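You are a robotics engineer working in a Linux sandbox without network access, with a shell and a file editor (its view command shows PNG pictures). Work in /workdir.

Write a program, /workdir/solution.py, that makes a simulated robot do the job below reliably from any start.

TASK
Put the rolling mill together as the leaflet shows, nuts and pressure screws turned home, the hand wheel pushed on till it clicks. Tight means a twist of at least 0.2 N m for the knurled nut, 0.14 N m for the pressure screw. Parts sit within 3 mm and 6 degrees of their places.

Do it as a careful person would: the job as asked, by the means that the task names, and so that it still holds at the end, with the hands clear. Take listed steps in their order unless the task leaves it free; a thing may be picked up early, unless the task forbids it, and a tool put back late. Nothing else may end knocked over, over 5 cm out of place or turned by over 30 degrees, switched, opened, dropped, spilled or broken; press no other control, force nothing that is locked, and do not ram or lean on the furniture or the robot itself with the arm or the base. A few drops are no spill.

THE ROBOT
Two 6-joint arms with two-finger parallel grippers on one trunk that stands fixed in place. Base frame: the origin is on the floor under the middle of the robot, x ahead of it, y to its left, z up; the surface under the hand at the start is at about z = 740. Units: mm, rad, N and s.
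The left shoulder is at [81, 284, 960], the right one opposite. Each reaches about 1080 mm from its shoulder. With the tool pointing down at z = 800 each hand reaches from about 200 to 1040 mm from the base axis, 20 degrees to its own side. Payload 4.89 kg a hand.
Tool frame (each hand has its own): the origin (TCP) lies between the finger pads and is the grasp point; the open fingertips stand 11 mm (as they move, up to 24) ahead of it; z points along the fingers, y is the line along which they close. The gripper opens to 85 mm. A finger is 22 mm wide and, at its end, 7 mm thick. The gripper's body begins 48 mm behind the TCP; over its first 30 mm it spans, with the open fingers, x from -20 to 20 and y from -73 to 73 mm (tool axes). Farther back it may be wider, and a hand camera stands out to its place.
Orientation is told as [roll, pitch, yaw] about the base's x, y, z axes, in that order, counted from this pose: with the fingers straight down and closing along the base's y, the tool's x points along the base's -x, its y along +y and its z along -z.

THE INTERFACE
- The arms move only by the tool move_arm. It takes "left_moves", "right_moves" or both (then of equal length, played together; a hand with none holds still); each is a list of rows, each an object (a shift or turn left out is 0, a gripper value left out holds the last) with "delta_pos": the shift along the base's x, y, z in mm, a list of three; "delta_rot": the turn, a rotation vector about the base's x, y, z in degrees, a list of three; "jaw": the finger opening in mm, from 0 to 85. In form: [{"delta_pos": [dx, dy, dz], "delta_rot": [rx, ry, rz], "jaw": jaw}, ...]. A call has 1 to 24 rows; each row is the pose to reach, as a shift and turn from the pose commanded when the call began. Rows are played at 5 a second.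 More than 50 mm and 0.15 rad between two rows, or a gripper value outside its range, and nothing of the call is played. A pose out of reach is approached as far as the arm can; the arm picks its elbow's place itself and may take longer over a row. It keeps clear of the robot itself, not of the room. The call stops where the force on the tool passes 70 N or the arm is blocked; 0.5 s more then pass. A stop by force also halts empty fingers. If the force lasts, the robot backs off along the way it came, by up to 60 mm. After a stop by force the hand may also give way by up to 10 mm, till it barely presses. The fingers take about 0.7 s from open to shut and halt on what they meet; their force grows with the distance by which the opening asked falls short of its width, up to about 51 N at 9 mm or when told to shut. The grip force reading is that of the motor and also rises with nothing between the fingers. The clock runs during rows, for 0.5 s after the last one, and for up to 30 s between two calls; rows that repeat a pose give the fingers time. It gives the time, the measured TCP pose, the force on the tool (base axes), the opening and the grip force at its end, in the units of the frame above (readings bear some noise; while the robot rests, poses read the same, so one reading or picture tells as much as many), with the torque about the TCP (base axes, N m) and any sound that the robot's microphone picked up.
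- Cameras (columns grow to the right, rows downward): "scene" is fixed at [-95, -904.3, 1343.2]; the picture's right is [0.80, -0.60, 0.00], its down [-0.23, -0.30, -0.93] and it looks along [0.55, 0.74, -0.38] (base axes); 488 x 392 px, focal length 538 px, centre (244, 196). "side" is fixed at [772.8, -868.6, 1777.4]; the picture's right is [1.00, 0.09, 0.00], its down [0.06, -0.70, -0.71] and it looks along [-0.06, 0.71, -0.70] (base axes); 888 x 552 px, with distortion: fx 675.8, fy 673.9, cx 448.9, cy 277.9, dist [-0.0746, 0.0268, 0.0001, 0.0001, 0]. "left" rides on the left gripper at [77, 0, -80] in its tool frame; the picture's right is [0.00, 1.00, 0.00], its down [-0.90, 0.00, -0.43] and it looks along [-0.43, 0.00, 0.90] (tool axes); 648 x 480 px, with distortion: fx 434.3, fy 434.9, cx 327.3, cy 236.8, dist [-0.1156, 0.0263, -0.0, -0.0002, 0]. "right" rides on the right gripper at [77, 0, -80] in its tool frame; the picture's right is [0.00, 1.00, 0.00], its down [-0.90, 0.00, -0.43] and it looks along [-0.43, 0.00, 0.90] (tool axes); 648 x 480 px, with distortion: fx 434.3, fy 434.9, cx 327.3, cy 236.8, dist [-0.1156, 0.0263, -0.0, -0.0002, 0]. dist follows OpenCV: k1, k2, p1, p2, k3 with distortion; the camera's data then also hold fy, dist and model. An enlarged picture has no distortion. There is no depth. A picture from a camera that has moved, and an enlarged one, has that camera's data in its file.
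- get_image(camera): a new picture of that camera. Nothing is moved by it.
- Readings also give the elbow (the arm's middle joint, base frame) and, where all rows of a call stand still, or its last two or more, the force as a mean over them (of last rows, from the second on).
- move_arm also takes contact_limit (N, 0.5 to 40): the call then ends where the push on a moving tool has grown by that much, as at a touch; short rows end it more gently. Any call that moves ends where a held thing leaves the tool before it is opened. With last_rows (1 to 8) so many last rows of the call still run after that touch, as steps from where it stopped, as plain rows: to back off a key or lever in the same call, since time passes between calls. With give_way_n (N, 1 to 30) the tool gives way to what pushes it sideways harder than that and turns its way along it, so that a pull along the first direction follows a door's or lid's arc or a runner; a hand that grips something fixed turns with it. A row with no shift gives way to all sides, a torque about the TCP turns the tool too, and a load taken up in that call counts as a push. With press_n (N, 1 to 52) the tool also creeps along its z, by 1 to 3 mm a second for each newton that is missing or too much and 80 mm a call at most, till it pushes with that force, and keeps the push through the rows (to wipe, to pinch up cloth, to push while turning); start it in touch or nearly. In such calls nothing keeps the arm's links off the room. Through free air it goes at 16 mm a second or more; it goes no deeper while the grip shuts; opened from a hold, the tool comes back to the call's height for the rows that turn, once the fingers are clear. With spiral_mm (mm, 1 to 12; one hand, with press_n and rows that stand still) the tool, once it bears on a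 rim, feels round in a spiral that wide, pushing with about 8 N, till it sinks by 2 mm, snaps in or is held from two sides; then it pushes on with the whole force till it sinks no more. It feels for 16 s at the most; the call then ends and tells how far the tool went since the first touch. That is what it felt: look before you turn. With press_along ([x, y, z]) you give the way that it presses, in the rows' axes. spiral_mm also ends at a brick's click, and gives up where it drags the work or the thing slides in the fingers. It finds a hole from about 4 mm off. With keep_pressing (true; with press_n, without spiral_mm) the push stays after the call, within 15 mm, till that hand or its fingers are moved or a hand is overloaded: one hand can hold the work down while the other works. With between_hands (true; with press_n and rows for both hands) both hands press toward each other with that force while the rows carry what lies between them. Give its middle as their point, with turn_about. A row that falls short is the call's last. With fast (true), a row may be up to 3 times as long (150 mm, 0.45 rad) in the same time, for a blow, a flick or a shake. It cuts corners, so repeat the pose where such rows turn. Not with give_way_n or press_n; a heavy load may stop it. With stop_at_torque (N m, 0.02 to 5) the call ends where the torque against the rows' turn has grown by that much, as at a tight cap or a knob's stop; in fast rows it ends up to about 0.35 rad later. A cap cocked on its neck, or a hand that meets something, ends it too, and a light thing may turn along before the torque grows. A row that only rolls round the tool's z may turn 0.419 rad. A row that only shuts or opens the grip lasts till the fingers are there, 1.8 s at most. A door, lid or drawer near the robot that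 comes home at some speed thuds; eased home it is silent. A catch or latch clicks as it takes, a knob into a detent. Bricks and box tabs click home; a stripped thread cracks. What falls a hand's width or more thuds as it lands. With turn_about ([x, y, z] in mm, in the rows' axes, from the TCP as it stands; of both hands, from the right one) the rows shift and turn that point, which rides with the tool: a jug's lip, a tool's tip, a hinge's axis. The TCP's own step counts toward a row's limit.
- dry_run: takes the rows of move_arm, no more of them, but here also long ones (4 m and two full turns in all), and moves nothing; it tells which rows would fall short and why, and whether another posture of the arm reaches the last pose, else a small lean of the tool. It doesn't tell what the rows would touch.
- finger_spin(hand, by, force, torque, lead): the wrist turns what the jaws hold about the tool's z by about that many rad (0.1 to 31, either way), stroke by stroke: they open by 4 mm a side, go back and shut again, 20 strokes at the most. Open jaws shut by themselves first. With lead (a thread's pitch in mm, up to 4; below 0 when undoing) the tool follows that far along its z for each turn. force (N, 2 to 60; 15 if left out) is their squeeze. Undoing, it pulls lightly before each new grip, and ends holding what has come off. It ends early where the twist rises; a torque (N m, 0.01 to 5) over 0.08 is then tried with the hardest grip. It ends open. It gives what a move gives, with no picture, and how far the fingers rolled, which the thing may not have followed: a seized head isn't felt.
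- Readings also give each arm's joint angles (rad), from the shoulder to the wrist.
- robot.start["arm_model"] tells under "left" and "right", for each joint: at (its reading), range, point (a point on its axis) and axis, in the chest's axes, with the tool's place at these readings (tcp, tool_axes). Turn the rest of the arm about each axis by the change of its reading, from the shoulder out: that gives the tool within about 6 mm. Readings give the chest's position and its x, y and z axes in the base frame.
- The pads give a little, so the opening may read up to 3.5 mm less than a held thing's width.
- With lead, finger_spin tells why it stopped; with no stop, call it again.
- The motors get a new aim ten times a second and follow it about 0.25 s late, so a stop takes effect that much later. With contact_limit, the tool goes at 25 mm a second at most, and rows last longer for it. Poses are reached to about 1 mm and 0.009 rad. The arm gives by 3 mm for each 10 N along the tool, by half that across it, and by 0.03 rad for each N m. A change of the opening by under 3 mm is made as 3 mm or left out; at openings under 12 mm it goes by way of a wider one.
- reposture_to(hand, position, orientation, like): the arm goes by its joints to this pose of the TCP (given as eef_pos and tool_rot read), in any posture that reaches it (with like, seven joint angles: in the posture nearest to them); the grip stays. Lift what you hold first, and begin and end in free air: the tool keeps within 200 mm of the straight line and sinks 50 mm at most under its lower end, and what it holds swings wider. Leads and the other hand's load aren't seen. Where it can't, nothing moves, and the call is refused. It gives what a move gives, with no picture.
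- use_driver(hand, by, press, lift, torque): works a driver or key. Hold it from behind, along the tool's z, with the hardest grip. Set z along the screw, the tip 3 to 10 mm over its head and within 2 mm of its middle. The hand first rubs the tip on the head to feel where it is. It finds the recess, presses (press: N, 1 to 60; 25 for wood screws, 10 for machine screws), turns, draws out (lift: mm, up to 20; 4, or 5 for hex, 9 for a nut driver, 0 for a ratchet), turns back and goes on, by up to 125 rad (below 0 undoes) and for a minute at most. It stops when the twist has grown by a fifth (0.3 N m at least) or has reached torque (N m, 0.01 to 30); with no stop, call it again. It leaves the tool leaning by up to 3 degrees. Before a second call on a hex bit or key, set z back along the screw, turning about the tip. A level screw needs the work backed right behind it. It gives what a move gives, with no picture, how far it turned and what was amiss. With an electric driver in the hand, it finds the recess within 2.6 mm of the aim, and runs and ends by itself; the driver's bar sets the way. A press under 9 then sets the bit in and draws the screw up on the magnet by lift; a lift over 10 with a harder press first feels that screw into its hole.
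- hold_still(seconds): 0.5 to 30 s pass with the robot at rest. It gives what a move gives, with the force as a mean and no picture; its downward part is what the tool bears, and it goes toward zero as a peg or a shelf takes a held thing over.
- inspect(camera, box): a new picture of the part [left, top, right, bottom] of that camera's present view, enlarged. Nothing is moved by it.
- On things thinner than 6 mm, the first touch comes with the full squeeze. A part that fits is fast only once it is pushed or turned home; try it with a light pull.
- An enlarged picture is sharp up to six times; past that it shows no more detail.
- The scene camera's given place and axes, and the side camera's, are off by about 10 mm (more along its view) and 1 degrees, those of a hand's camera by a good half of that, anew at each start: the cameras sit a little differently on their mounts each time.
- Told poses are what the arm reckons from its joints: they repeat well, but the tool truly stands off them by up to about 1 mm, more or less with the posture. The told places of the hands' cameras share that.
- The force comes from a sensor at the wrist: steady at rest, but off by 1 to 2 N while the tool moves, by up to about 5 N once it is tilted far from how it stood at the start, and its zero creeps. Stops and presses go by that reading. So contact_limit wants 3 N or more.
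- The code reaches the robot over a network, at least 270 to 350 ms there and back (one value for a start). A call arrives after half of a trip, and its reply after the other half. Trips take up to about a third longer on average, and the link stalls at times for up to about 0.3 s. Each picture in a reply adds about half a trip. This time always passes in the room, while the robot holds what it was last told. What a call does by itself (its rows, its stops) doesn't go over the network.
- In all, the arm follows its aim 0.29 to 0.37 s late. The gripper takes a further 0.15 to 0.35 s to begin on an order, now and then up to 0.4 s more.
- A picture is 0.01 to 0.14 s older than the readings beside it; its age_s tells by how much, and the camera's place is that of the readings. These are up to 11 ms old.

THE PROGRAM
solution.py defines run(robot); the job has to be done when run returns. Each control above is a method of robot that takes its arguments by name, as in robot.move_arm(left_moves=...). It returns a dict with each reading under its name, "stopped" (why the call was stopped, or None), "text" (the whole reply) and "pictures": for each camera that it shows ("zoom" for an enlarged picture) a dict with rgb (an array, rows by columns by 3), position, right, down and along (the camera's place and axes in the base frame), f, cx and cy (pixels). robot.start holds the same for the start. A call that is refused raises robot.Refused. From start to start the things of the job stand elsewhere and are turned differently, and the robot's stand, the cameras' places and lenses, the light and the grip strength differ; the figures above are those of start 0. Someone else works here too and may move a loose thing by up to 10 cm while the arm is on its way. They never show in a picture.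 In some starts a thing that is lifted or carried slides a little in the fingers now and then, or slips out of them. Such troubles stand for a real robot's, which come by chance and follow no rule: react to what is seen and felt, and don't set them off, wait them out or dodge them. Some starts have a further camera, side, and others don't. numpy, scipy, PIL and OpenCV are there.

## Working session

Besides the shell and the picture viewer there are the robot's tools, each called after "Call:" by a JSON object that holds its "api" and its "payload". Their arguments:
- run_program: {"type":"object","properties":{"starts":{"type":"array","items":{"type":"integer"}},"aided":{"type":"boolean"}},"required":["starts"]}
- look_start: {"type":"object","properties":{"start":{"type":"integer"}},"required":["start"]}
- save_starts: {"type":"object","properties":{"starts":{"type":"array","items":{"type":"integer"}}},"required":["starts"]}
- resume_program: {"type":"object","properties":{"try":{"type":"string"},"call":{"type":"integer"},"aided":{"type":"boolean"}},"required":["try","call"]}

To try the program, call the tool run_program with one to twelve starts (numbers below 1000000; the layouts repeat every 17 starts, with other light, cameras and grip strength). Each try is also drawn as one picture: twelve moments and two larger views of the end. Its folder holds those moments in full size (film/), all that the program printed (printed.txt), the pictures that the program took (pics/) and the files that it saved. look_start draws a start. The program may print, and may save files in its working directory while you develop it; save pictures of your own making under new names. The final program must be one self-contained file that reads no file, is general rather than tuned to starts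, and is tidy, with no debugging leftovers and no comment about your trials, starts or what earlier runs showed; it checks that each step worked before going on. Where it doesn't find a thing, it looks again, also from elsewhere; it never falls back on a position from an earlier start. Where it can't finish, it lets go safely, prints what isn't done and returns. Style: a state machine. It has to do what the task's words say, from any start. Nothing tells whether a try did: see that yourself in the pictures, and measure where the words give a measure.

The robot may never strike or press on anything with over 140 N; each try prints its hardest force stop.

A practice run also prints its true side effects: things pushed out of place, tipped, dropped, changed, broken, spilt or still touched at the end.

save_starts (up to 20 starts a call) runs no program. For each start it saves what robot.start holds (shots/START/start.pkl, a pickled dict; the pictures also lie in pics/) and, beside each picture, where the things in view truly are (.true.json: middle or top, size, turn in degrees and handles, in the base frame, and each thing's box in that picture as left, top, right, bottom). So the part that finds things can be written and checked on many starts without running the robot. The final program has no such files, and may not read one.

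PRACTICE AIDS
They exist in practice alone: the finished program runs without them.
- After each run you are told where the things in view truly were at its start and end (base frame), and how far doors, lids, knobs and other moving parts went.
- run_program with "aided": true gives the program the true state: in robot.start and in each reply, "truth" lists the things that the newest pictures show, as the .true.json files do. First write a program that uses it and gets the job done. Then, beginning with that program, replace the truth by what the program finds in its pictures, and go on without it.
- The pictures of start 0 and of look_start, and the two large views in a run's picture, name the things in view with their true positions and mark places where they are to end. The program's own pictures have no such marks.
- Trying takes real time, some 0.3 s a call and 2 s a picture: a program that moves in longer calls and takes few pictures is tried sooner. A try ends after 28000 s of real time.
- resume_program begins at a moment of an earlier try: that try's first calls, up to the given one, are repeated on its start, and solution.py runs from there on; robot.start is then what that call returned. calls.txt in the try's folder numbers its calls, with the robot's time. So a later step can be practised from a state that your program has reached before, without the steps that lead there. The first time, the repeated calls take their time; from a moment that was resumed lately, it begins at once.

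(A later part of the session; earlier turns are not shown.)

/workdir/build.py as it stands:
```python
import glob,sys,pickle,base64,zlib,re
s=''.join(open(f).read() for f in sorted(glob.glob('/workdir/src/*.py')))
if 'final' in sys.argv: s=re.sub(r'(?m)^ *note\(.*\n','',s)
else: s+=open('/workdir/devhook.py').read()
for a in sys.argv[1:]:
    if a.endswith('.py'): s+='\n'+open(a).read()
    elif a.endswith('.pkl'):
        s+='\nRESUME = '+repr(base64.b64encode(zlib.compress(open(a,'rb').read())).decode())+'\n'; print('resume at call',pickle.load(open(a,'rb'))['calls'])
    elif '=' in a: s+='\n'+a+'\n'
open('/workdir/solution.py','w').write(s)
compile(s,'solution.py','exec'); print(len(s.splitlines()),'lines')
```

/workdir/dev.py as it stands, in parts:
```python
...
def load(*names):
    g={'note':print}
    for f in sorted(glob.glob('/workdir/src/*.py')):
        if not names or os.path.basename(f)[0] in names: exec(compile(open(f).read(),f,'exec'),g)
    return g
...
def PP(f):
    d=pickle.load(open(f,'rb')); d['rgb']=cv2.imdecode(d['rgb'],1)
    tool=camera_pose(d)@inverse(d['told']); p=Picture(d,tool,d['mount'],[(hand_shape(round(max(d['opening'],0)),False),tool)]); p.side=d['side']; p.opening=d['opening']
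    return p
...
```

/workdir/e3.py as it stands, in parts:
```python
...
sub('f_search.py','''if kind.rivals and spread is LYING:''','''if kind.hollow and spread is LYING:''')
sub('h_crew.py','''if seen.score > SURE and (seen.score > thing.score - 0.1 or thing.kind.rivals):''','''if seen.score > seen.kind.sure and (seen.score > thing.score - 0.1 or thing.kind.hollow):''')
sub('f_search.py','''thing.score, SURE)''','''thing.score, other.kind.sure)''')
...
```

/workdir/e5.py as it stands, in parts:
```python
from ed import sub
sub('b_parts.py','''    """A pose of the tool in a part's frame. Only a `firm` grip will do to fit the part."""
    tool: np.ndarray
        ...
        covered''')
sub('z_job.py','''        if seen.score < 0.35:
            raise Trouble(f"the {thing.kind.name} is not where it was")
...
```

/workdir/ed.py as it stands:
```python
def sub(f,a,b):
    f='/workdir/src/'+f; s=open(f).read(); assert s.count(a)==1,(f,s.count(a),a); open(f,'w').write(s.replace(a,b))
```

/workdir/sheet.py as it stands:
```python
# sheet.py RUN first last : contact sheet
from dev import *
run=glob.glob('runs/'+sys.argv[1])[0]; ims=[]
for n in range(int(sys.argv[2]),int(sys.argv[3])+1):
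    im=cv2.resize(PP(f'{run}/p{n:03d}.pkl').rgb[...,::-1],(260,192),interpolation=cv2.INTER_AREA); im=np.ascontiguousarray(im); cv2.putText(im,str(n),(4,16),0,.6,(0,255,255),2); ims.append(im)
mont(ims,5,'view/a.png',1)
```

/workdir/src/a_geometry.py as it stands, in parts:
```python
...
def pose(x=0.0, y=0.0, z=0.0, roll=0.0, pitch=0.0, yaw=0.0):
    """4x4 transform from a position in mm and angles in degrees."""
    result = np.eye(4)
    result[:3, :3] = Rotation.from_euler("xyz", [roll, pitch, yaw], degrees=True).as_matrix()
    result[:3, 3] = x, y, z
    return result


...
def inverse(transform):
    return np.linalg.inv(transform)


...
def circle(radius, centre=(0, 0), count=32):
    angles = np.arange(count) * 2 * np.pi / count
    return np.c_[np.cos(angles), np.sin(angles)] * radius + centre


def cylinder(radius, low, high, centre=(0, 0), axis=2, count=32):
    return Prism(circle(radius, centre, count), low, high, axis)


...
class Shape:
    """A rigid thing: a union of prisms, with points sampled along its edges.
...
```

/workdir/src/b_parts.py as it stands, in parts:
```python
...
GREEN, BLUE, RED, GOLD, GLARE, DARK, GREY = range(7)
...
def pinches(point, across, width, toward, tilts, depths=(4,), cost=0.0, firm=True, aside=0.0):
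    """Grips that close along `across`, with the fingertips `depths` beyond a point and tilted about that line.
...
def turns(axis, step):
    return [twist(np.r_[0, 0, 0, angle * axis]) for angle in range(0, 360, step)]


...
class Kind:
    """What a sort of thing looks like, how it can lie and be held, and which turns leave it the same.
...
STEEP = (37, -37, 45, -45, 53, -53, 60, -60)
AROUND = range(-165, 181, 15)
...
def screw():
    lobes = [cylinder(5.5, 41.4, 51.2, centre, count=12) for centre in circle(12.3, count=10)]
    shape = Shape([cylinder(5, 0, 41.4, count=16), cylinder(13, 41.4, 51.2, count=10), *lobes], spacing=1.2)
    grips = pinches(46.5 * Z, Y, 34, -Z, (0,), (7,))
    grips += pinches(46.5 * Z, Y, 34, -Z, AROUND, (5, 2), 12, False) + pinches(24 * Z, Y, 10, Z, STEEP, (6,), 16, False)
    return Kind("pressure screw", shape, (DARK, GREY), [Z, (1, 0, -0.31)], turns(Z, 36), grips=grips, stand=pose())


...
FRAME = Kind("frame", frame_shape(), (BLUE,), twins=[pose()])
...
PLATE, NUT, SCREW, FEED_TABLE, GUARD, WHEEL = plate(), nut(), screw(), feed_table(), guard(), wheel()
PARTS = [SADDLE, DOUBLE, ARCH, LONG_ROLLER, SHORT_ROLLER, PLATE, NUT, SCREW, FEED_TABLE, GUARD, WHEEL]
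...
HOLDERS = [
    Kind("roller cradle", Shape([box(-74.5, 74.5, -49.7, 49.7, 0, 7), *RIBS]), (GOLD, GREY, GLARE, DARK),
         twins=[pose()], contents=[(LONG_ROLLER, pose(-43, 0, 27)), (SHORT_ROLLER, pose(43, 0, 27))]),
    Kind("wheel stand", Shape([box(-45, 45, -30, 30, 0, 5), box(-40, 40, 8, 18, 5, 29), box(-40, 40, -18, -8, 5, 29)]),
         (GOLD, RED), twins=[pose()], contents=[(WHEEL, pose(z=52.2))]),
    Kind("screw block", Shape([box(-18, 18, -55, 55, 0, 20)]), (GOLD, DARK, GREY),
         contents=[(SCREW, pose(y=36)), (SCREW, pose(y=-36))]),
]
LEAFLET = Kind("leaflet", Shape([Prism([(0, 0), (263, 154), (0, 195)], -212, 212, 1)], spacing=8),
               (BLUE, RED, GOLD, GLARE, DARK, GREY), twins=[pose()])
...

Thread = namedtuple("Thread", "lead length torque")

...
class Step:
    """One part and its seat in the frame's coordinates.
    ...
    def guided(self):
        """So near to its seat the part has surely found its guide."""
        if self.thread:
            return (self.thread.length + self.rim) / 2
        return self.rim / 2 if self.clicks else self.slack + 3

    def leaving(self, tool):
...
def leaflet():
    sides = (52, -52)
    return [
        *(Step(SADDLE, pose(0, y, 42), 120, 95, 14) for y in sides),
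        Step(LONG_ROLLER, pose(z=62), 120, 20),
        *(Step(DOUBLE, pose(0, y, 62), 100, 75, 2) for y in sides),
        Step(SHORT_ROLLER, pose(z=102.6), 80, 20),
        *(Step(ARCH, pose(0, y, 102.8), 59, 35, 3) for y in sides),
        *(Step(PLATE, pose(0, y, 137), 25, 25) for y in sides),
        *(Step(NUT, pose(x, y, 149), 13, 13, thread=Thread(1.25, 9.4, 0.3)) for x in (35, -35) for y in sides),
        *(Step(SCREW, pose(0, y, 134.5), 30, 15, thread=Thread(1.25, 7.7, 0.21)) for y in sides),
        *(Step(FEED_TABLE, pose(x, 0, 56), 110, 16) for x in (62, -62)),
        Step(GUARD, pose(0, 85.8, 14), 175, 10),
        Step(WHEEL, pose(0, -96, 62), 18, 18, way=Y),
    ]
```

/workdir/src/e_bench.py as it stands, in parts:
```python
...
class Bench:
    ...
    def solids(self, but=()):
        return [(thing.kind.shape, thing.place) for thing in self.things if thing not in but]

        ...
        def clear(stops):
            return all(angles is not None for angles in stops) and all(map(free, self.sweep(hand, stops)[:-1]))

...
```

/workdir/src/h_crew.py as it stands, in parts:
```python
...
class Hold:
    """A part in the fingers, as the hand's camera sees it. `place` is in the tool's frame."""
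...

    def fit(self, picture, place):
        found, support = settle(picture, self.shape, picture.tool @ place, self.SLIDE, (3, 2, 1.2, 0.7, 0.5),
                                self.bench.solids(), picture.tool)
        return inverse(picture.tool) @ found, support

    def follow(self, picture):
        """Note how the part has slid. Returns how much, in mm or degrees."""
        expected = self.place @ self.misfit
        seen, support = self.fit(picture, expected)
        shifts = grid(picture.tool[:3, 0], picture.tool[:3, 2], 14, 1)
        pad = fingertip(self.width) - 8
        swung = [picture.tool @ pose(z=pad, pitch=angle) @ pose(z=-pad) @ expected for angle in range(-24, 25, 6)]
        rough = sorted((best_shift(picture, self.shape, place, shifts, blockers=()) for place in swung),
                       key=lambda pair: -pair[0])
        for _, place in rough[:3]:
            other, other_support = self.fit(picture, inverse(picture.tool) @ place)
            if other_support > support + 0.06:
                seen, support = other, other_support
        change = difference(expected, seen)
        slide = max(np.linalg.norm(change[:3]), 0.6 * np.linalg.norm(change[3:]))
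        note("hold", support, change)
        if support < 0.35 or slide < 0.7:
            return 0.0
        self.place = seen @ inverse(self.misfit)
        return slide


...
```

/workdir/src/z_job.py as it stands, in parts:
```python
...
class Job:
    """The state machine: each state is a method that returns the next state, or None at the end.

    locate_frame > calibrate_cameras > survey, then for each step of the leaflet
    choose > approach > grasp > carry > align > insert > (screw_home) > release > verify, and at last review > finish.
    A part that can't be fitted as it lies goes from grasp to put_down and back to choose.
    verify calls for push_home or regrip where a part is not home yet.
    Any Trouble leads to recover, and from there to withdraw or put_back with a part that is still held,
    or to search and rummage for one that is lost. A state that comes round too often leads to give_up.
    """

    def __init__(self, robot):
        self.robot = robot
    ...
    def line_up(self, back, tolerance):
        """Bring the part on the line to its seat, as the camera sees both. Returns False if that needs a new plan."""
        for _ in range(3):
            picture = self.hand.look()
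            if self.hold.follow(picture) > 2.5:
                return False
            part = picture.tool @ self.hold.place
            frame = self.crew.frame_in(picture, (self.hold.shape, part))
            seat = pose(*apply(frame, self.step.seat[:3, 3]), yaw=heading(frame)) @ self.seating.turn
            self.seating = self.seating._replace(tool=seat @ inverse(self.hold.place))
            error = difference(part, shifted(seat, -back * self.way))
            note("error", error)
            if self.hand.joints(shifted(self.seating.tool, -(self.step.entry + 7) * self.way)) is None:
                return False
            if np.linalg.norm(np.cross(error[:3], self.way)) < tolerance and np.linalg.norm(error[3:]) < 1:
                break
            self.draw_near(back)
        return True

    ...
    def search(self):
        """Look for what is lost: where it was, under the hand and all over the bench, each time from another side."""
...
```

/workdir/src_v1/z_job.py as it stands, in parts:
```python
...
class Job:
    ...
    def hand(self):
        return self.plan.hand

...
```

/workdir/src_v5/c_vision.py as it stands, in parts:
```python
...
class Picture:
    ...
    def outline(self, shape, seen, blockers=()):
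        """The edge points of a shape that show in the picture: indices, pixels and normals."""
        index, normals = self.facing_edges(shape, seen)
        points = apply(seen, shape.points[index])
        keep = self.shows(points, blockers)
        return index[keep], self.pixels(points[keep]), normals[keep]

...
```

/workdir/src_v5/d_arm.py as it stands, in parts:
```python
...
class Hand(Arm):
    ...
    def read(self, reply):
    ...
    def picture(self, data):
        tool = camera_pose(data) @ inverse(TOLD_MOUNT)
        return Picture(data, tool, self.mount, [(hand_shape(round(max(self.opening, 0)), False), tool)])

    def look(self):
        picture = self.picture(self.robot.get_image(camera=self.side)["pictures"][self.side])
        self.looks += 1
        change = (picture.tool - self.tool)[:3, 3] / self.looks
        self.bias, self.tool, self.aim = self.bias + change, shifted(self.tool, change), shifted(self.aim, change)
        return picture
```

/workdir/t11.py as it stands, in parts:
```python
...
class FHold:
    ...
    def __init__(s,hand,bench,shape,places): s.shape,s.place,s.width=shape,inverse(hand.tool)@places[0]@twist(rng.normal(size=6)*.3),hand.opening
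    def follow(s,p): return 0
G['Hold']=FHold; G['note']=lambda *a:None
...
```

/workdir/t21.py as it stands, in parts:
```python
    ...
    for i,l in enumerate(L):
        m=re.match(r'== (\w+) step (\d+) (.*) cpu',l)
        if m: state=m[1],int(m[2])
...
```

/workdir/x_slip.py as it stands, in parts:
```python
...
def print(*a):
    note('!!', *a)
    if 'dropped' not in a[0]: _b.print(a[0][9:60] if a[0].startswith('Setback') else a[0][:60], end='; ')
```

```bash
cd /workdir && export OMP_NUM_THREADS=1 && python3 - <<'EOF'
from ed import sub
sub('b_parts.py','''    lobes = [cylinder(5.5, 41.4, 51.2, centre, count=12) for centre in circle(12.3, count=10)]
    shape = Shape([cylinder(5, 0, 41.4, count=16), cylinder(13, 41.4, 51.2, count=10), *lobes], spacing=1.2)
    grips = pinches(46.5 * Z, Y, 34, -Z, (0,), (7,))
    grips += pinches(46.5 * Z, Y, 34, -Z, AROUND, (5, 2), 12, False) + pinches(24 * Z, Y, 10, Z, STEEP, (6,), 16, False)
    return Kind("pressure screw", shape, (DARK, GREY), [Z, (1, 0, -0.31)], turns(Z, 36), grips=grips, stand=pose())
''','''    lobes = [cylinder(6.2, 37.5, 47.8, centre, count=12) for centre in circle(11.6, count=10)]
    shape = Shape([cylinder(4.55, 0, 37.5, count=16), cylinder(13, 37.5, 47.8, count=10), *lobes], spacing=1.2)
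    grips = pinches(43.1 * Z, Y, 34, -Z, (0,), (7,))
    grips += pinches(43.1 * Z, Y, 34, -Z, AROUND, (5, 2), 12, False)
    grips += pinches(20.6 * Z, Y, 9, Z, STEEP, (6,), 16, False)
    return Kind("pressure screw", shape, (DARK, GREY), [Z, (1, 0, -0.345)], turns(Z, 36), grips=grips,
                stand=pose(z=3.4))
''')
sub('b_parts.py','contents=[(SCREW, pose(y=36)), (SCREW, pose(y=-36))]','contents=[(SCREW, pose(0, 36, 3.4)), (SCREW, pose(0, -36, 3.4))]')
sub('b_parts.py','Step(SCREW, pose(0, y, 134.5), 30, 15, thread=Thread(1.25, 7.7, 0.21))','Step(SCREW, pose(0, y, 137.9), 30, 12, thread=Thread(1.25, 7.8, 0.21))')
sub('b_parts.py','Thread(1.25, 9.4, 0.3)','Thread(1.25, 8.8, 0.3)')
sub('b_parts.py','''        if self.thread:
            return (self.thread.length + self.rim) / 2
        return self.rim / 2 if self.clicks else self.slack + 3
''','''        return self.thread.length + 1.5 if self.thread else self.slack + 3.5
''')
sub('b_parts.py','Thread = namedtuple(','# `length` is how far before its seat a part stands on its thread.\nThread = namedtuple(')
EOF
cat > t22.py <<'EOF'
from dev import *
import re,collections
K={k.name:k for k in [FRAME,LEAFLET,*HOLDERS,*PARTS]}; S=collections.defaultdict(list)
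for run in sorted(glob.glob('runs/032_*')+glob.glob('runs/026_*')):
    L=open(run+'/log.txt').read().splitlines()
    for i,l in enumerate(L):
        m=re.match(r'  \[p(\d+)',l)
        if m and L[i+1].startswith('hold '):
            f=f'{run}/p{m[1]}.pkl'; p=PP(f); st=pickle.load(open(f,'rb'))['state']; sol=[(K[k].shape,T) for k,T,_,_ in st['things']]
            k=K[st['held'][0]]; seen=inverse(p.camera)@p.tool@st['held'][1]
            a,b=len(p.outline(k.shape,seen,sol)[0]),len(p.outline(k.shape,seen)[0]); S[k.name].append(a/max(b,1))
            v=np.array(list(map(float,re.search(r'\[(.*?)\]',L[i+1])[1].split())))
            if np.linalg.norm(v[:3])>2 or np.linalg.norm(v[3:])>3: print(run[5:],m[1],k.name,L[i+1],round(a/max(b,1),2))
for k,v in S.items(): print(k,len(v),np.sort(v)[[0,1,2,len(v)//10,len(v)//4,len(v)//2]])
EOF
python3 t22.py
```

```text
026_start12 022 saddle bearing hold 0.76 [-0.16 -0.07  4.45  0.02 -0.32 -0.03] 1.0
026_start12 131 gear guard hold 0.25 [ 37.03  -0.1  -20.84   0.55  17.33   0.34] 0.02
026_start12 132 gear guard hold 0.21 [-30.18   1.33 -19.21  -0.77 -19.76  -1.33] 0.02
026_start13 052 short roller hold 0.6 [ 0.17  0.21 -4.81 -0.1  -5.56 -1.32] 1.0
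026_start13 053 short roller hold 0.69 [-0.22  0.78  3.03 -0.08  4.64 -1.  ] 1.0
026_start15 085 knurled nut hold 0.79 [ 0.17 -0.06  2.5   0.06  0.39  0.06] 1.0
026_start2 129 feed table hold 0.81 [-1.97 -0.15  1.7   0.18 -4.53  0.38] 1.0
026_start2 135 gear guard hold 0.93 [ 0.16  0.11  3.65 -0.05  0.4   0.13] 1.0
026_start35 140 gear guard hold 0.22 [ 38.69  -0.64 -19.68   0.27  17.03  -0.45] 0.03
026_start38 134 gear guard hold 0.2 [ 33.69   0.28 -19.27  -0.15  17.32  -0.04] 0.07
026_start38 135 gear guard hold 0.2 [-11.43  -0.42 -15.03  -0.    -6.66   0.59] 0.06
032_start102 131 gear guard hold 0.95 [-0.53 -0.17  5.47  0.1   0.17  0.25] 1.0
032_start102 133 gear guard hold 0.88 [ 0.23  0.04  3.65 -0.05  0.38  0.06] 0.14
032_start105 048 double bearing hold 0.78 [-0.28  0.16  3.82 -0.25 -0.27 -0.15] 1.0
032_start105 059 arch bearing hold 0.8 [-0.11  0.    2.78 -0.11  0.01 -0.13] 1.0
032_start105 138 gear guard hold 0.84 [ 35.6   -0.36 -16.75   0.26  15.7   -0.24] 0.0
032_start105 139 gear guard hold 0.49 [-29.47   1.48  14.63  -1.01 -12.3    0.09] 1.0
032_start105 140 gear guard hold 0.85 [-2.82 -1.24  7.79  0.8  -1.94  0.3 ] 1.0
032_start112 022 saddle bearing hold 0.76 [ 0.05 -0.22  3.17  0.15 -0.08  0.16] 1.0
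032_start112 047 double bearing hold 0.81 [-1.06 -0.08  2.53 -0.15 -3.5   0.08] 1.0
032_start112 053 double bearing hold 0.82 [ 0.77 -0.27  1.07  0.13 -3.36 -0.21] 1.0
032_start112 071 arch bearing hold 0.85 [ 0.05 -0.01  2.69  0.07  0.02  0.02] 1.0
032_start113 106 pressure screw hold 0.67 [-1.99  0.02  0.56 -0.03 -2.06 -0.17] 1.0
032_start113 116 pressure screw hold 0.68 [-2.27  0.11  0.63 -0.14 -2.33 -0.38] 1.0
032_start116 048 double bearing hold 0.78 [-0.25  0.03  7.48 -0.11 -0.22 -0.08] 1.0
032_start116 065 arch bearing hold 0.85 [-0.23 -0.04  2.14 -0.1  -0.34  0.04] 1.0
032_start116 127 feed table hold 0.85 [-1.45  0.03  1.46 -0.1  -3.49 -0.17] 1.0
032_start118 116 pressure screw hold 0.67 [-1.89  0.24  0.62 -0.28 -1.89 -0.22] 1.0
032_start118 139 gear guard hold 0.95 [-1.7   0.18  1.31  0.01 -1.45  0.23] 1.0
saddle bearing 88 [1. 1. 1. 1. 1. 1.]
long roller 53 [0.82 0.83 0.86 0.98 1.   1.  ]
double bearing 88 [1. 1. 1. 1. 1. 1.]
short roller 40 [0.95 0.97 0.97 0.98 1.   1.  ]
arch bearing 81 [1. 1. 1. 1. 1. 1.]
bridge plate 83 [1. 1. 1. 1. 1. 1.]
knurled nut 173 [1. 1. 1. 1. 1. 1.]
pressure screw 88 [1. 1. 1. 1. 1. 1.]
feed table 92 [1. 1. 1. 1. 1. 1.]
gear guard 64 [0.   0.   0.   0.06 1.   1.  ]
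hand wheel 50 [1. 1. 1. 1. 1. 1.]
```

```bash
cd /workdir && export OMP_NUM_THREADS=1 && python3 - <<'EOF'
from ed import sub
sub('h_crew.py','''    def fit(self, picture, place):
''','''    def in_view(self, picture):
        """Whether the things round it leave enough of the part to be seen."""
        seen = inverse(picture.mount) @ self.place
        shown, whole = (len(picture.outline(self.shape, seen, blockers)[0]) for blockers in (self.bench.solids(), ()))
        return shown > 0.4 * whole

    def fit(self, picture, place):
''')
sub('h_crew.py','''        expected = self.place @ self.misfit
''','''        if not self.in_view(picture):
            return 0.0
        expected = self.place @ self.misfit
''')
sub('z_job.py','''            picture = self.hand.look()
            if self.hold.follow(picture) > 2.5:
''','''            picture = self.hand.look()
            if not self.hold.in_view(picture):
                break
            if self.hold.follow(picture) > 2.5:
''')
EOF
sed -i 's/    def follow(s,p): return 0/    def follow(s,p): return 0\n    def in_view(s,p): return True/' t11.py
cat > t23.py <<'EOF'
# replay Hold for screws with the new model
from dev import *
import re
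from types import SimpleNamespace as NS
G=Hold.follow.__globals__; out=[]
G['note']=lambda tag,s,*a:out.append(f'{tag} {s:.2f} ({a[-1][0]:.1f},{a[-1][2]:.1f},{a[-1][4]:.1f})')
K={k.name:k for k in [FRAME,LEAFLET,*HOLDERS,*PARTS]}
fix=lambda k,T:T@pose(z=3.4) if k=='pressure screw' else T
for run in sorted(glob.glob('runs/032_*')+['runs/026_start2','runs/026_start7','runs/026_start12']):
    state=None; L=open(run+'/log.txt').read().splitlines(); out.clear()
    for i,l in enumerate(L):
        m=re.match(r'== (\w+) step (\d+) (.*) cpu',l)
        if m: state=m[1],int(m[2])
        m=re.match(r'  \[p(\d+)',l)
        if m and state[1] in(14,15) and state[0] in('approach','grasp','align'):
            f=f'{run}/p{m[1]}.pkl'; p=PP(f); st=pickle.load(open(f,'rb'))['state']; sol=[(K[k].shape,fix(k,T)) for k,T,_,_ in st['things']]
            if state[0]=='approach': continue
            if state[0]=='grasp':
                g=[g for g in SCREW.grips if g.firm][0]; bench=NS(solids=lambda:sol)
                h=Hold(NS(look=lambda:p,opening=34.9),bench,SCREW.shape,[p.tool@inverse(g.tool)]); out[-1]='| '+out[-1]
            else: h.follow(p)
    print(run[5:],' '.join(out).replace('hold ','').replace('held ','')[:230])
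EOF
python3 t23.py
```

```text
026_start12 | 0.68 (0.2,0.0,0.3) 0.65 (-0.4,0.1,-0.2) 0.69 (-0.1,0.0,0.0) | 0.00 (0.0,0.0,0.0) 0.72 (-0.4,-0.2,-0.0) 0.72 (-0.4,-0.2,-0.1) 0.72 (-0.3,-0.2,0.2)
026_start2 | 0.69 (-0.4,-0.0,-0.5) 0.73 (-0.0,0.2,0.2) 0.70 (0.2,0.1,0.4) | 0.72 (-0.5,-0.0,-0.7) 0.55 (0.8,0.0,0.4) 0.65 (-0.2,0.3,-0.0) 0.73 (-0.0,-0.0,0.1) 0.74 (0.1,-0.1,-0.0)
026_start7 | 0.69 (-0.5,0.1,-0.7) 0.72 (0.6,0.1,1.0) 0.64 (0.3,-0.2,0.2) | 0.70 (-0.4,0.3,-0.3) 0.65 (0.2,0.2,0.7) 0.62 (0.9,-0.3,1.1) 0.66 (-0.1,0.1,-0.0)
032_start102 | 0.72 (-0.5,0.0,-0.8) 0.71 (0.5,-0.1,0.5) 0.70 (0.6,-0.2,0.6) | 0.74 (-0.6,0.1,-0.7) 0.71 (0.4,-0.1,0.5) 0.73 (0.7,-0.1,0.9)
032_start105 | 0.72 (-0.8,0.1,-1.0) 0.76 (0.2,-0.0,0.3) 0.72 (0.5,0.0,0.7) | 0.77 (-0.3,-0.2,-0.6) 0.73 (0.4,-0.2,0.5) 0.74 (0.6,-0.2,0.7)
032_start107 | 0.79 (-0.3,-0.1,-0.4) 0.70 (0.2,-0.1,0.2) 0.67 (0.4,-0.2,0.5) 0.68 (0.4,-0.2,0.4) 0.68 (0.4,-0.2,0.4) | 0.77 (-0.2,-0.2,-0.5) 0.73 (0.6,-0.1,0.7) 0.74 (0.7,-0.2,0.9) 0.73 (0.0,-0.1,-0.0) 0.72 (-0.0,-0.1,-0.1)
032_start110 | 0.69 (-0.5,0.1,-0.6) 0.71 (0.8,-0.1,1.2) 0.74 (-0.2,0.1,-0.1) | 0.66 (-0.5,0.3,-0.5) 0.69 (0.3,-0.0,0.5) 0.67 (0.6,-0.2,0.8)
032_start112 | 0.68 (-0.8,0.5,-0.6) 0.71 (0.4,-0.0,0.7) 0.70 (0.6,-0.1,0.9) | 0.73 (-0.7,0.3,-0.7) 0.66 (0.8,-0.2,0.9) 0.66 (0.2,-0.1,0.3) 0.68 (0.3,-0.1,0.3)
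032_start113 | 0.66 (-0.5,-0.0,-0.7) 0.69 (0.4,-0.1,0.6) 0.68 (0.3,0.1,0.6) 0.66 (0.5,-0.1,0.6) 0.70 (0.5,-0.1,0.6) | 0.65 (-0.2,0.1,-0.2) 0.69 (-0.0,0.1,0.1) 0.68 (-0.1,0.1,0.0) 0.73 (-0.1,0.2,0.1) 0.72 (0.1,0.1,0.3) 0.70 (0.1,0.0,0.2)
032_start116 | 0.71 (-0.7,0.3,-0.7) 0.66 (0.4,-0.1,0.4) 0.68 (0.7,-0.2,0.8) | 0.76 (-0.4,-0.0,-0.5) 0.60 (0.2,-0.1,0.1) 0.62 (-0.0,0.1,0.1) 0.59 (-0.0,0.1,0.2) 0.64 (0.4,-0.0,0.5) 0.66 (0.0,0.0,0.1)
032_start118 | 0.68 (2.5,-0.8,3.5) 0.65 (0.5,-0.3,0.2) 0.65 (0.7,-0.4,0.5) | 0.69 (0.2,-0.3,0.0) 0.62 (1.3,-0.2,1.8) 0.66 (-0.9,0.2,-1.2) 0.70 (-0.0,0.0,-0.1)
```

```bash
cd /workdir && export OMP_NUM_THREADS=1 && python3 t11.py 11 8:3 2>&1 | cut -c1-200 && python3 build.py x_slip.py "CHANCE=0.3"
```

```text
11 X13:0s [20 The rolling mill is put together.] 1655 rows 36 s
8:3 [20 The rolling mill is put together.] 1943 rows 59 s
2501 lines
```

Call:
{"api": "run_program", "payload": {"starts": [113,122,127,119]}}

```text
start 113: the program ran to its end; ended at 2661 s after 688 calls; force stops 0; side effects: cand branch was pushed out of place; picture: runs/034_start113/film.png
truly, at the start (base frame, mm): saddle bearing middle [696.0, 192.0, 750.0], turned -75.0 degrees; saddle bearing middle [592.0, 314.0, 750.0], turned -86.0 degrees; double bearing middle [611.0, 48.0, 760.0], turned -148.0 degrees; double bearing middle [730.0, -86.0, 760.0], turned 161.0 degrees; arch bearing middle [816.0, 222.0, 756.0], turned -95.0 degrees; arch bearing middle [837.0, 335.0, 756.0], turned -63.0 degrees; long roller middle [807.0, -240.0, 768.0], turned 0.0 degrees; short roller middle [893.0, -224.0, 768.0], turned -180.0 degrees; bridge plate middle [686.0, 419.0, 746.0], turned -23.0 degrees; bridge plate middle [799.0, 437.0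, 746.0], turned 141.0 degrees; feed table middle [722.0, -469.0, 756.0], turned 148.0 degrees; feed table middle [655.0, -154.0, 756.0], turned 72.0 degrees; gear guard middle [729.0, 286.0, 799.0], turned -60.0 degrees; knurled nut middle [607.0, 392.0, 747.0], turned -44.0 degrees; knurled nut middle [644.0, -250.0, 747.0], turned 97.0 degrees; knurled nut middle [926.0, 75.0, 747.0], turned -33.0 degrees
truly, at the end (base frame, mm): saddle bearing middle [800.0, -2.0, 792.0], turned -90.0 degrees; saddle bearing middle [800.0, 102.0, 792.0], turned -90.0 degrees; double bearing middle [800.0, 101.0, 822.0], turned -90.0 degrees; double bearing middle [800.0, -2.0, 822.0], turned 90.0 degrees; arch bearing middle [800.0, 102.0, 859.0], turned -90.0 degrees; arch bearing middle [800.0, -2.0, 859.0], turned -90.0 degrees; long roller middle [800.0, 45.0, 802.0], turned 0.0 degrees; short roller middle [800.0, 60.0, 843.0], turned -180.0 degrees; bridge plate middle [800.0, 102.0, 883.0], turned -90.0 degrees; bridge plate middle [800.0, -2.0, 883.0], turned 90.0 degrees; feed table middle [843.0, -550.0, 756.0], turned 20.0 degrees; feed table middle [862.0, 50.0, 812.0], turned 90.0 degrees; gear guard middle [729.0, 286.0, 799.0], turned -60.0 degrees; knurled nut middle [765.0, 102.0, 896.0], turned -66.0 degrees; knurled nut middle [835.0, -2.0, 896.0], turned 116.0 degrees; knurled nut middle [765.0, -2.0, 896.0], turned 114.0 degrees
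the saddle bearing is not seen where it was; drop double; drop bridge; drop pressu; drop feed t; Not done: feed table, gear guard, hand wheel;

start 122: the program ran to its end; ended at 2402 s after 602 calls; force stops 0; side effects: mill mid1 was dropped, not set down; mill screw0 was dropped, not set down; mill head1 was dropped, not set down; mill table1 was dropped, not set down; picture: runs/034_start122/film.png
truly, at the start (base frame, mm): saddle bearing middle [374.0, 213.0, 750.0], turned -104.0 degrees; saddle bearing middle [383.0, 408.0, 750.0], turned -70.0 degrees; double bearing middle [364.0, 1.0, 760.0], turned 47.0 degrees; double bearing middle [486.0, 283.0, 760.0], turned 87.0 degrees; arch bearing middle [554.0, 287.0, 756.0], turned -103.0 degrees; arch bearing middle [519.0, 399.0, 756.0], turned -99.0 degrees; long roller middle [557.0, -190.0, 768.0], turned 0.0 degrees; short roller middle [643.0, -174.0, 768.0], turned -180.0 degrees; bridge plate middle [627.0, 573.0, 746.0], turned -83.0 degrees; bridge plate middle [473.0, 528.0, 746.0], turned -37.0 degrees; feed table middle [432.0, -116.0, 756.0], turned -163.0 degrees; feed table middle [493.0, -375.0, 756.0], turned 0.0 degrees; gear guard middle [383.0, 337.0, 799.0], turned -176.0 degrees; knurled nut middle [418.0, 132.0, 747.0], turned -78.0 degrees; knurled nut middle [372.0, 109.0, 747.0], turned -110.0 degrees; knurled nut middle [567.0, -57.0, 747.0], turned 176.0 degrees
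truly, at the end (base frame, mm): saddle bearing middle [550.0, 152.0, 792.0], turned -90.0 degrees; saddle bearing middle [550.0, 48.0, 792.0], turned -90.0 degrees; double bearing middle [550.0, 152.0, 822.0], turned 90.0 degrees; double bearing middle [550.0, 48.0, 822.0], turned 90.0 degrees; arch bearing middle [550.0, 152.0, 859.0], turned -90.0 degrees; arch bearing middle [550.0, 48.0, 859.0], turned -90.0 degrees; long roller middle [551.0, 96.0, 802.0], turned 0.0 degrees; short roller middle [551.0, 111.0, 843.0], turned 180.0 degrees; bridge plate middle [550.0, 48.0, 883.0], turned -90.0 degrees; bridge plate middle [550.0, 152.0, 883.0], turned -90.0 degrees; feed table middle [612.0, 100.0, 812.0], turned -90.0 degrees; feed table middle [488.0, 100.0, 812.0], turned 90.0 degrees; gear guard middle [550.0, 185.0, 813.0], turned -89.0 degrees; knurled nut middle [585.0, 48.0, 896.0], turned -59.0 degrees; knurled nut middle [585.0, 152.0, 896.0], turned -93.0 degrees; knurled nut middle [515.0, 152.0, 896.0], turned -156.0 degrees
drop saddle; drop double; drop double; drop arch b; drop bridge; drop knurle; drop pressu; drop feed t; drop hand w; the hand wheel is not seen where it was; The rolling mill is put together.;

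start 127: the program ran to its end; ended at 1071 s after 409 calls; force stops 0; side effects: none; picture: runs/034_start127/film.png
truly, at the start (base frame, mm): saddle bearing middle [604.0, 257.0, 750.0], turned -75.0 degrees; saddle bearing middle [681.0, 257.0, 750.0], turned -111.0 degrees; double bearing middle [634.0, 175.0, 760.0], turned 26.0 degrees; double bearing middle [624.0, 482.0, 760.0], turned 75.0 degrees; arch bearing middle [825.0, 241.0, 756.0], turned -118.0 degrees; arch bearing middle [842.0, 322.0, 756.0], turned -91.0 degrees; long roller middle [807.0, -240.0, 768.0], turned 0.0 degrees; short roller middle [893.0, -224.0, 768.0], turned -180.0 degrees; bridge plate middle [756.0, 385.0, 746.0], turned -102.0 degrees; bridge plate middle [774.0, 498.0, 746.0], turned -29.0 degrees; feed table middle [933.0, -92.0, 756.0], turned -152.0 degrees; feed table middle [640.0, -192.0, 756.0], turned 122.0 degrees; gear guard middle [894.0, 418.0, 799.0], turned 143.0 degrees; knurled nut middle [772.0, 310.0, 747.0], turned 145.0 degrees; knurled nut middle [847.0, -66.0, 747.0], turned -109.0 degrees; knurled nut middle [922.0, 53.0, 747.0], turned 25.0 degrees
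truly, at the end (base frame, mm): saddle bearing middle [800.0, -3.0, 792.0], turned -90.0 degrees; saddle bearing middle [800.0, 102.0, 792.0], turned -90.0 degrees; double bearing middle [800.0, 102.0, 822.0], turned -90.0 degrees; double bearing middle [162.0, -93.0, 61.0], turned 100.0 degrees; arch bearing middle [825.0, 241.0, 756.0], turned -118.0 degrees; arch bearing middle [842.0, 322.0, 756.0], turned -91.0 degrees; long roller middle [800.0, 45.0, 802.0], turned 0.0 degrees; short roller middle [893.0, -224.0, 768.0], turned -180.0 degrees; bridge plate middle [756.0, 385.0, 746.0], turned -102.0 degrees; bridge plate middle [774.0, 498.0, 746.0], turned -29.0 degrees; feed table middle [933.0, -92.0, 756.0], turned -152.0 degrees; feed table middle [640.0, -192.0, 756.0], turned 122.0 degrees; gear guard middle [894.0, 418.0, 799.0], turned 143.0 degrees; knurled nut middle [772.0, 310.0, 747.0], turned 145.0 degrees; knurled nut middle [847.0, -66.0, 747.0], turned -109.0 degrees; knurled nut middle [922.0, 53.0, 747.0], turned 25.0 degrees
drop saddle; the double bearing is not seen where it was; drop double; drop double; Not done: double bearing, short roller, arch bearing, arch b;

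start 119: the program ran to its end; ended at 2220 s after 531 calls; force stops 0; side effects: none; picture: runs/034_start119/film.png
truly, at the start (base frame, mm): saddle bearing middle [531.0, 238.0, 750.0], turned -106.0 degrees; saddle bearing middle [516.0, 298.0, 750.0], turned -116.0 degrees; double bearing middle [611.0, 347.0, 760.0], turned -81.0 degrees; double bearing middle [897.0, 327.0, 760.0], turned 12.0 degrees; arch bearing middle [838.0, 159.0, 756.0], turned -93.0 degrees; arch bearing middle [704.0, 203.0, 756.0], turned -90.0 degrees; long roller middle [707.0, -239.0, 768.0], turned 0.0 degrees; short roller middle [793.0, -224.0, 768.0], turned -180.0 degrees; bridge plate middle [685.0, 421.0, 746.0], turned -18.0 degrees; bridge plate middle [516.0, 395.0, 746.0], turned 164.0 degrees; feed table middle [506.0, 141.0, 756.0], turned -46.0 degrees; feed table middle [548.0, -20.0, 756.0], turned 142.0 degrees; gear guard middle [841.0, 441.0, 799.0], turned 134.0 degrees; knurled nut middle [477.0, -107.0, 747.0], turned -65.0 degrees; knurled nut middle [871.0, -28.0, 747.0], turned -56.0 degrees; knurled nut middle [617.0, 289.0, 747.0], turned 4.0 degrees
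truly, at the end (base frame, mm): saddle bearing middle [700.0, -2.0, 792.0], turned -90.0 degrees; saddle bearing middle [700.0, 102.0, 792.0], turned -90.0 degrees; double bearing middle [700.0, 102.0, 822.0], turned -90.0 degrees; double bearing middle [700.0, -2.0, 822.0], turned 90.0 degrees; arch bearing middle [700.0, 102.0, 859.0], turned -90.0 degrees; arch bearing middle [700.0, -2.0, 859.0], turned 90.0 degrees; long roller middle [700.0, 47.0, 802.0], turned 0.0 degrees; short roller middle [701.0, 60.0, 843.0], turned -180.0 degrees; bridge plate middle [700.0, 102.0, 883.0], turned -90.0 degrees; bridge plate middle [700.0, -2.0, 883.0], turned 90.0 degrees; feed table middle [762.0, 50.0, 812.0], turned -90.0 degrees; feed table middle [638.0, 50.0, 812.0], turned -90.0 degrees; gear guard middle [700.0, 135.0, 813.0], turned -90.0 degrees; knurled nut middle [735.0, -2.0, 896.0], turned -38.0 degrees; knurled nut middle [665.0, -2.0, 896.0], turned -89.0 degrees; knurled nut middle [735.0, 102.0, 896.0], turned -13.0 degrees
drop double; drop bridge; drop pressu; drop feed t; drop hand w; the hand wheel does not go in; The rolling mill is put together.;
```

```bash
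cd /workdir; for s in 122 119 113 127; do echo "#### $s"; grep -E '^DROP|^plan|!!|thud|== put_down' runs/034_start$s/log.txt | grep -v 'Setback: dropped' | awk '/^plan/ && /tilt 0\.[0-9]* skew 0/ && /goal None/ {next} {print}' | sed -E 's/F\[.*(heard.*)/\1/' | cut -c1-150; done; cat runs/034_start122/printed.txt | tail -3 | cut -c1-600
```

```text
#### 122
plan left saddle bearing [382.59 408.98 749.49] tilt 19.98 skew 0 w 30 goal [709.76 101.17 739.51]
== put_down step 1 saddle bearing cpu 28
DROP saddle b@[160.  -0.  50.]
DROP double b@[-64. 183.  61.]
DROP double b@[-59. 182. 180.]
  #143 t=322 move l1 [42] -> [490.3 282.4 947.1] heard: thud
DROP arch bea@[-10. 239. 166.]
  #185 t=416 move l1 [42] -> [539.7 339.5 934.1] heard: thud
plan left arch bearing [528.37 442.19 755.48] tilt 30.04 skew 0 w 30 goal [705.61 116.62 762.01]
== put_down step 7 arch bearing cpu 52
plan right arch bearing [709.76 101.17 762.01] tilt 60.0 skew 0 w 30 goal None
plan left bridge plate [472.28 529.23 745.33] tilt 5.02 skew 0 w 24 goal None
plan left bridge plate [626.95 574.4  745.18] tilt 40.02 skew 15 w 24 goal [669.63 -48.91 739.51]
== put_down step 9 bridge plate cpu 61
DROP bridge p@[ 120. -149.   46.]
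DROP knurled @[  19. -160.  168.]
  #348 t=1146 move l1 [38] -> [569.3 -59.2 926.8] heard: thud
DROP pressure@[ 95. 180. 213.]
  #426 t=1815 move l1 [47] -> [645.9 281.4 989.3] heard: thud
plan left pressure screw [662.82 153.33 751.89] tilt 55.97 skew 0 w 34 goal None
DROP feed tab@[ -64. -463.  183.]
DROP hand whe@[ -33. -223.  164.]
  #537 t=2246 move l1 [26] -> [ 543.3 -132.8  948.4] heard: thud
plan right hand wheel [523.24 -19.89 750.17] tilt 45.05 skew 0 w 10 goal None
!! Setback: the hand wheel is not seen where it was
plan right hand wheel [523.83 -21.14 750.  ] tilt 45.02 skew 0 w 10 goal None
!! The rolling mill is put together.
#### 119
DROP double b@[160. 170. 211.]
  #116 t=272 move l1 [42] -> [859.7 219.8 978.4] heard: thud
plan left double bearing [745.32 182.83 762.32] tilt 30.04 skew 0 w 30 goal [562.59 229.19 780.33]
== put_down step 4 double bearing cpu 35
plan left arch bearing [703.12 202.4  755.76] tilt 29.98 skew 0 w 30 goal None
plan right bridge plate [515.61 394.25 745.55] tilt 4.99 skew 0 w 24 goal None
DROP bridge p@[-115.  288.   85.]
DROP pressure@[105. 276.  67.]
DROP feed tab@[-109.  -40.  172.]
  #405 t=1901 move l1 [68] -> [578.4   2.4 934. ] heard: thud
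plan right feed table [548.57 -27.92 757.82] tilt 54.18 skew 0 w 56 goal None
plan left gear guard [840.57 440.85 799.03] tilt 9.84 skew 0 w 55.6 goal None
DROP hand whe@[ -96. -367.  177.]
  #460 t=2051 move r1 [26] -> [ 601.2 -319.6  971.5] heard: thud
plan right hand wheel [ 750.87 -428.53  750.64] tilt 45.23 skew 0 w 10 goal None
!! Setback: the hand wheel does not go in
== put_down step 19 hand wheel cpu 96
plan right hand wheel [ 747.18 -432.76  750.12] tilt 45.05 skew 0 w 10 goal None
!! The rolling mill is put together.
#### 113
!! Setback: the saddle bearing is not seen where it was
DROP double b@[ -41. -110.  213.]
  #123 t=298 move r1 [42] -> [758.  -59.6 981.4] heard: thud
plan right double bearing [757.75 -59.37 760.27] tilt 10.03 skew 0 w 30 goal None
plan left bridge plate [798.36 436.99 745.77] tilt 10.03 skew 0 w 24 goal None
DROP bridge p@[  6. 389. 135.]
  #210 t=485 move l1 [36] -> [801.2 435.2 899.5] heard: thud
plan left bridge plate [801.15 436.73 745.84] tilt 9.97 skew 0 w 24 goal None
plan left knurled nut [606.33 391.43 747.49] tilt 9.97 skew 0 w 24.8 goal None
plan left knurled nut [925.9   75.35 747.44] tilt 10.0 skew 0 w 24.8 goal None
DROP pressure@[106. 204.  67.]
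plan left feed table [ 655.45 -154.78  755.43] tilt 4.9 skew 0 w 56 goal None
DROP feed tab@[ -64. -490.  248.]
  #413 t=1944 move r1 [68] -> [ 727.6 -451.4 1010.7] heard: thud
!! Not done: feed table, gear guard, hand wheel
#### 127
DROP saddle b@[-195.  208.   50.]
!! Setback: the double bearing is not seen where it was
DROP double b@[-216.  139.   61.]
plan right double bearing [624.72 483.6  760.13] tilt 45.13 skew 0 w 45 goal [620.98 -99.52 780.3 ]
== put_down step 4 double bearing cpu 41
DROP double b@[-176. -152.  181.]
  #157 t=383 move l1 [42] -> [ 624.6 -102.2  946.8] heard: thud, thud, thud
!! Not done: double bearing, short roller, arch bearing, arch bearing, bridge plate, bridge plate, knurled nut, knurled nut, knurled nut, knurled nut,
drop saddle; drop double; drop double; drop arch b; drop bridge; drop knurle; drop pressu; drop feed t; drop hand w; the hand wheel is not seen where it was; The rolling mill is put together.; 
```

```bash
cd /workdir && export OMP_NUM_THREADS=1 && n=$(grep -n 'DROP feed' runs/034_start113/log.txt | head -1 | cut -d: -f1); sed -n "$((n-14)),$((n+22))p" runs/034_start113/log.txt | cut -c1-170; grep '^rummage' runs/034_start113/log.txt | cut -c1-120 | head -12; p=$(sed -n "$n,\$p" runs/034_start113/log.txt | grep -o '\[p[0-9]*' | head -1 | tr -d '[p'); echo $p; python3 sheet.py 034_start113 $((10#$p-2)) $((10#$p+22))
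```

```text
plan right feed table [ 722.01 -469.85  756.08] tilt 0.03 skew 0 w 56 goal None
== approach step 17 feed table cpu 87
  #405 t=1926 move l17  -> [ 330.   400.7 1150.2] F[-0.5 -0.1  0.6] w85.3 g0.0 
  #406 t=1931 move r17 [70] -> [ 714.6 -481.1  839.1] F[-0.3 -0.3  0.1] w70.4 g0.0 
  [p130 right]
seen 0.8 [-0.84  0.9  -0.53 -0.13  0.08 -0.2 ]
== grasp step 17 feed table cpu 87
  #408 t=1935 move r7 contact=5.0 -> [ 714.  -480.9  777.7] F[-0.2 -0.1  0.5] w70.4 g0.2 
  #409 t=1938 move r1 [0] -> [ 713.9 -480.9  777.7] F[-0.7  0.3  0.4] w56.0 g47.2 
  [p131 right]
held 0.84 [ 0.27  0.49 -0.17  0.06 -0.09 -0.48] [-0.27 -0.05  0.22  0.14 -0.2   0.12]
  #411 t=1940 move r3  -> [ 713.7 -480.9  817.9] F[-0.2  0.1 -1.8] w56.0 g47.3 
== carry step 17 feed table cpu 88
  #412 t=1943 move r7  -> [ 727.8 -452.3 1010.6] F[-0.2  0.2 -2.4] w56.0 g48.1 
DROP feed tab@[ -64. -490.  248.]
  #413 t=1944 move r1 [68] -> [ 727.6 -451.4 1010.7] F[ 0.   0.  -0.5] w68.5 g0.1  heard: thud
  #414 t=1947 move r3 [0] -> [ 727.6 -451.4 1010.7] F[-0.1 -0.1 -0.3] w0.0 g37.1 
!! Setback: dropped
== recover step 17 feed table cpu 88
== search step 17 feed table cpu 88
  #415 t=1950 move r9 [85] -> [ 650.7 -468.5  977.6] F[0.5 0.3 0. ] w85.3 g0.1 
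  [p132 right]
lacking ['feed table'] [[840.0, -535.0, 750.0]]
  #417 t=1952 move r1 [85] -> [ 656.2 -451.3  977.4] F[-0.2 -0.2 -0.1] w85.3 g0.0 
  [p133 right]
lacking ['feed table'] [[840.0, -535.0, 750.0], [840.0, -535.0, 750.0]]
  #419 t=1956 move r12  -> [ 290.9 -559.4 1150.1] F[-0.3  0.   0.1] w85.3 g0.1 
  #420 t=1959 move l9 [85] -> [589.9 418.5 964.8] F[-0.9  0.1  0.5] w85.3 g0.0 
  [p134 left]
lacking ['feed table'] [[840.0, -535.0, 750.0], [840.0, -535.0, 750.0]]
  #422 t=1962 move l7 [85] -> [839.8 419.3 963.9] F[-0.8  0.6  0.5] w85.3 g0.0 
  [p135 left]
lacking ['feed table'] [[840.0, -535.0, 750.0], [840.0, -535.0, 750.0], [786.0, 565.0, 750.0]]
  #424 t=1966 move l6 [85] -> [857.6 250.7 976.1] F[-1.5  0.6  0.6] w85.3 g0.0 
  [p136 left]
lacking ['feed table'] [[840.0, -535.0, 750.0], [840.0, -535.0, 750.0], [786.0, 565.0, 750.0]]
  #426 t=1969 move l8 [85] -> [597.3 249.8 976.5] F[-0.2  0.2  0.7] w85.3 g0.0 
rummage [ 727.15 -452.02  740.04] None
rummage [ 839.74 -534.99  750.04] None
rummage [785.77 564.61 750.04] None
rummage [ 727.15 -452.02  740.04] None
rummage [ 659.05 -546.68  750.04] None
rummage [ 845.36 -537.83  750.04] None
rummage [ 967.89 -538.32  750.04] None
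rummage [717.45  58.27 750.04] None
rummage [832.4  562.16 750.04] None
rummage [ 727.15 -452.02  740.04] None
rummage [ 845.12 -530.8   750.04] None
rummage [770.45 564.44 750.04] None
132
```

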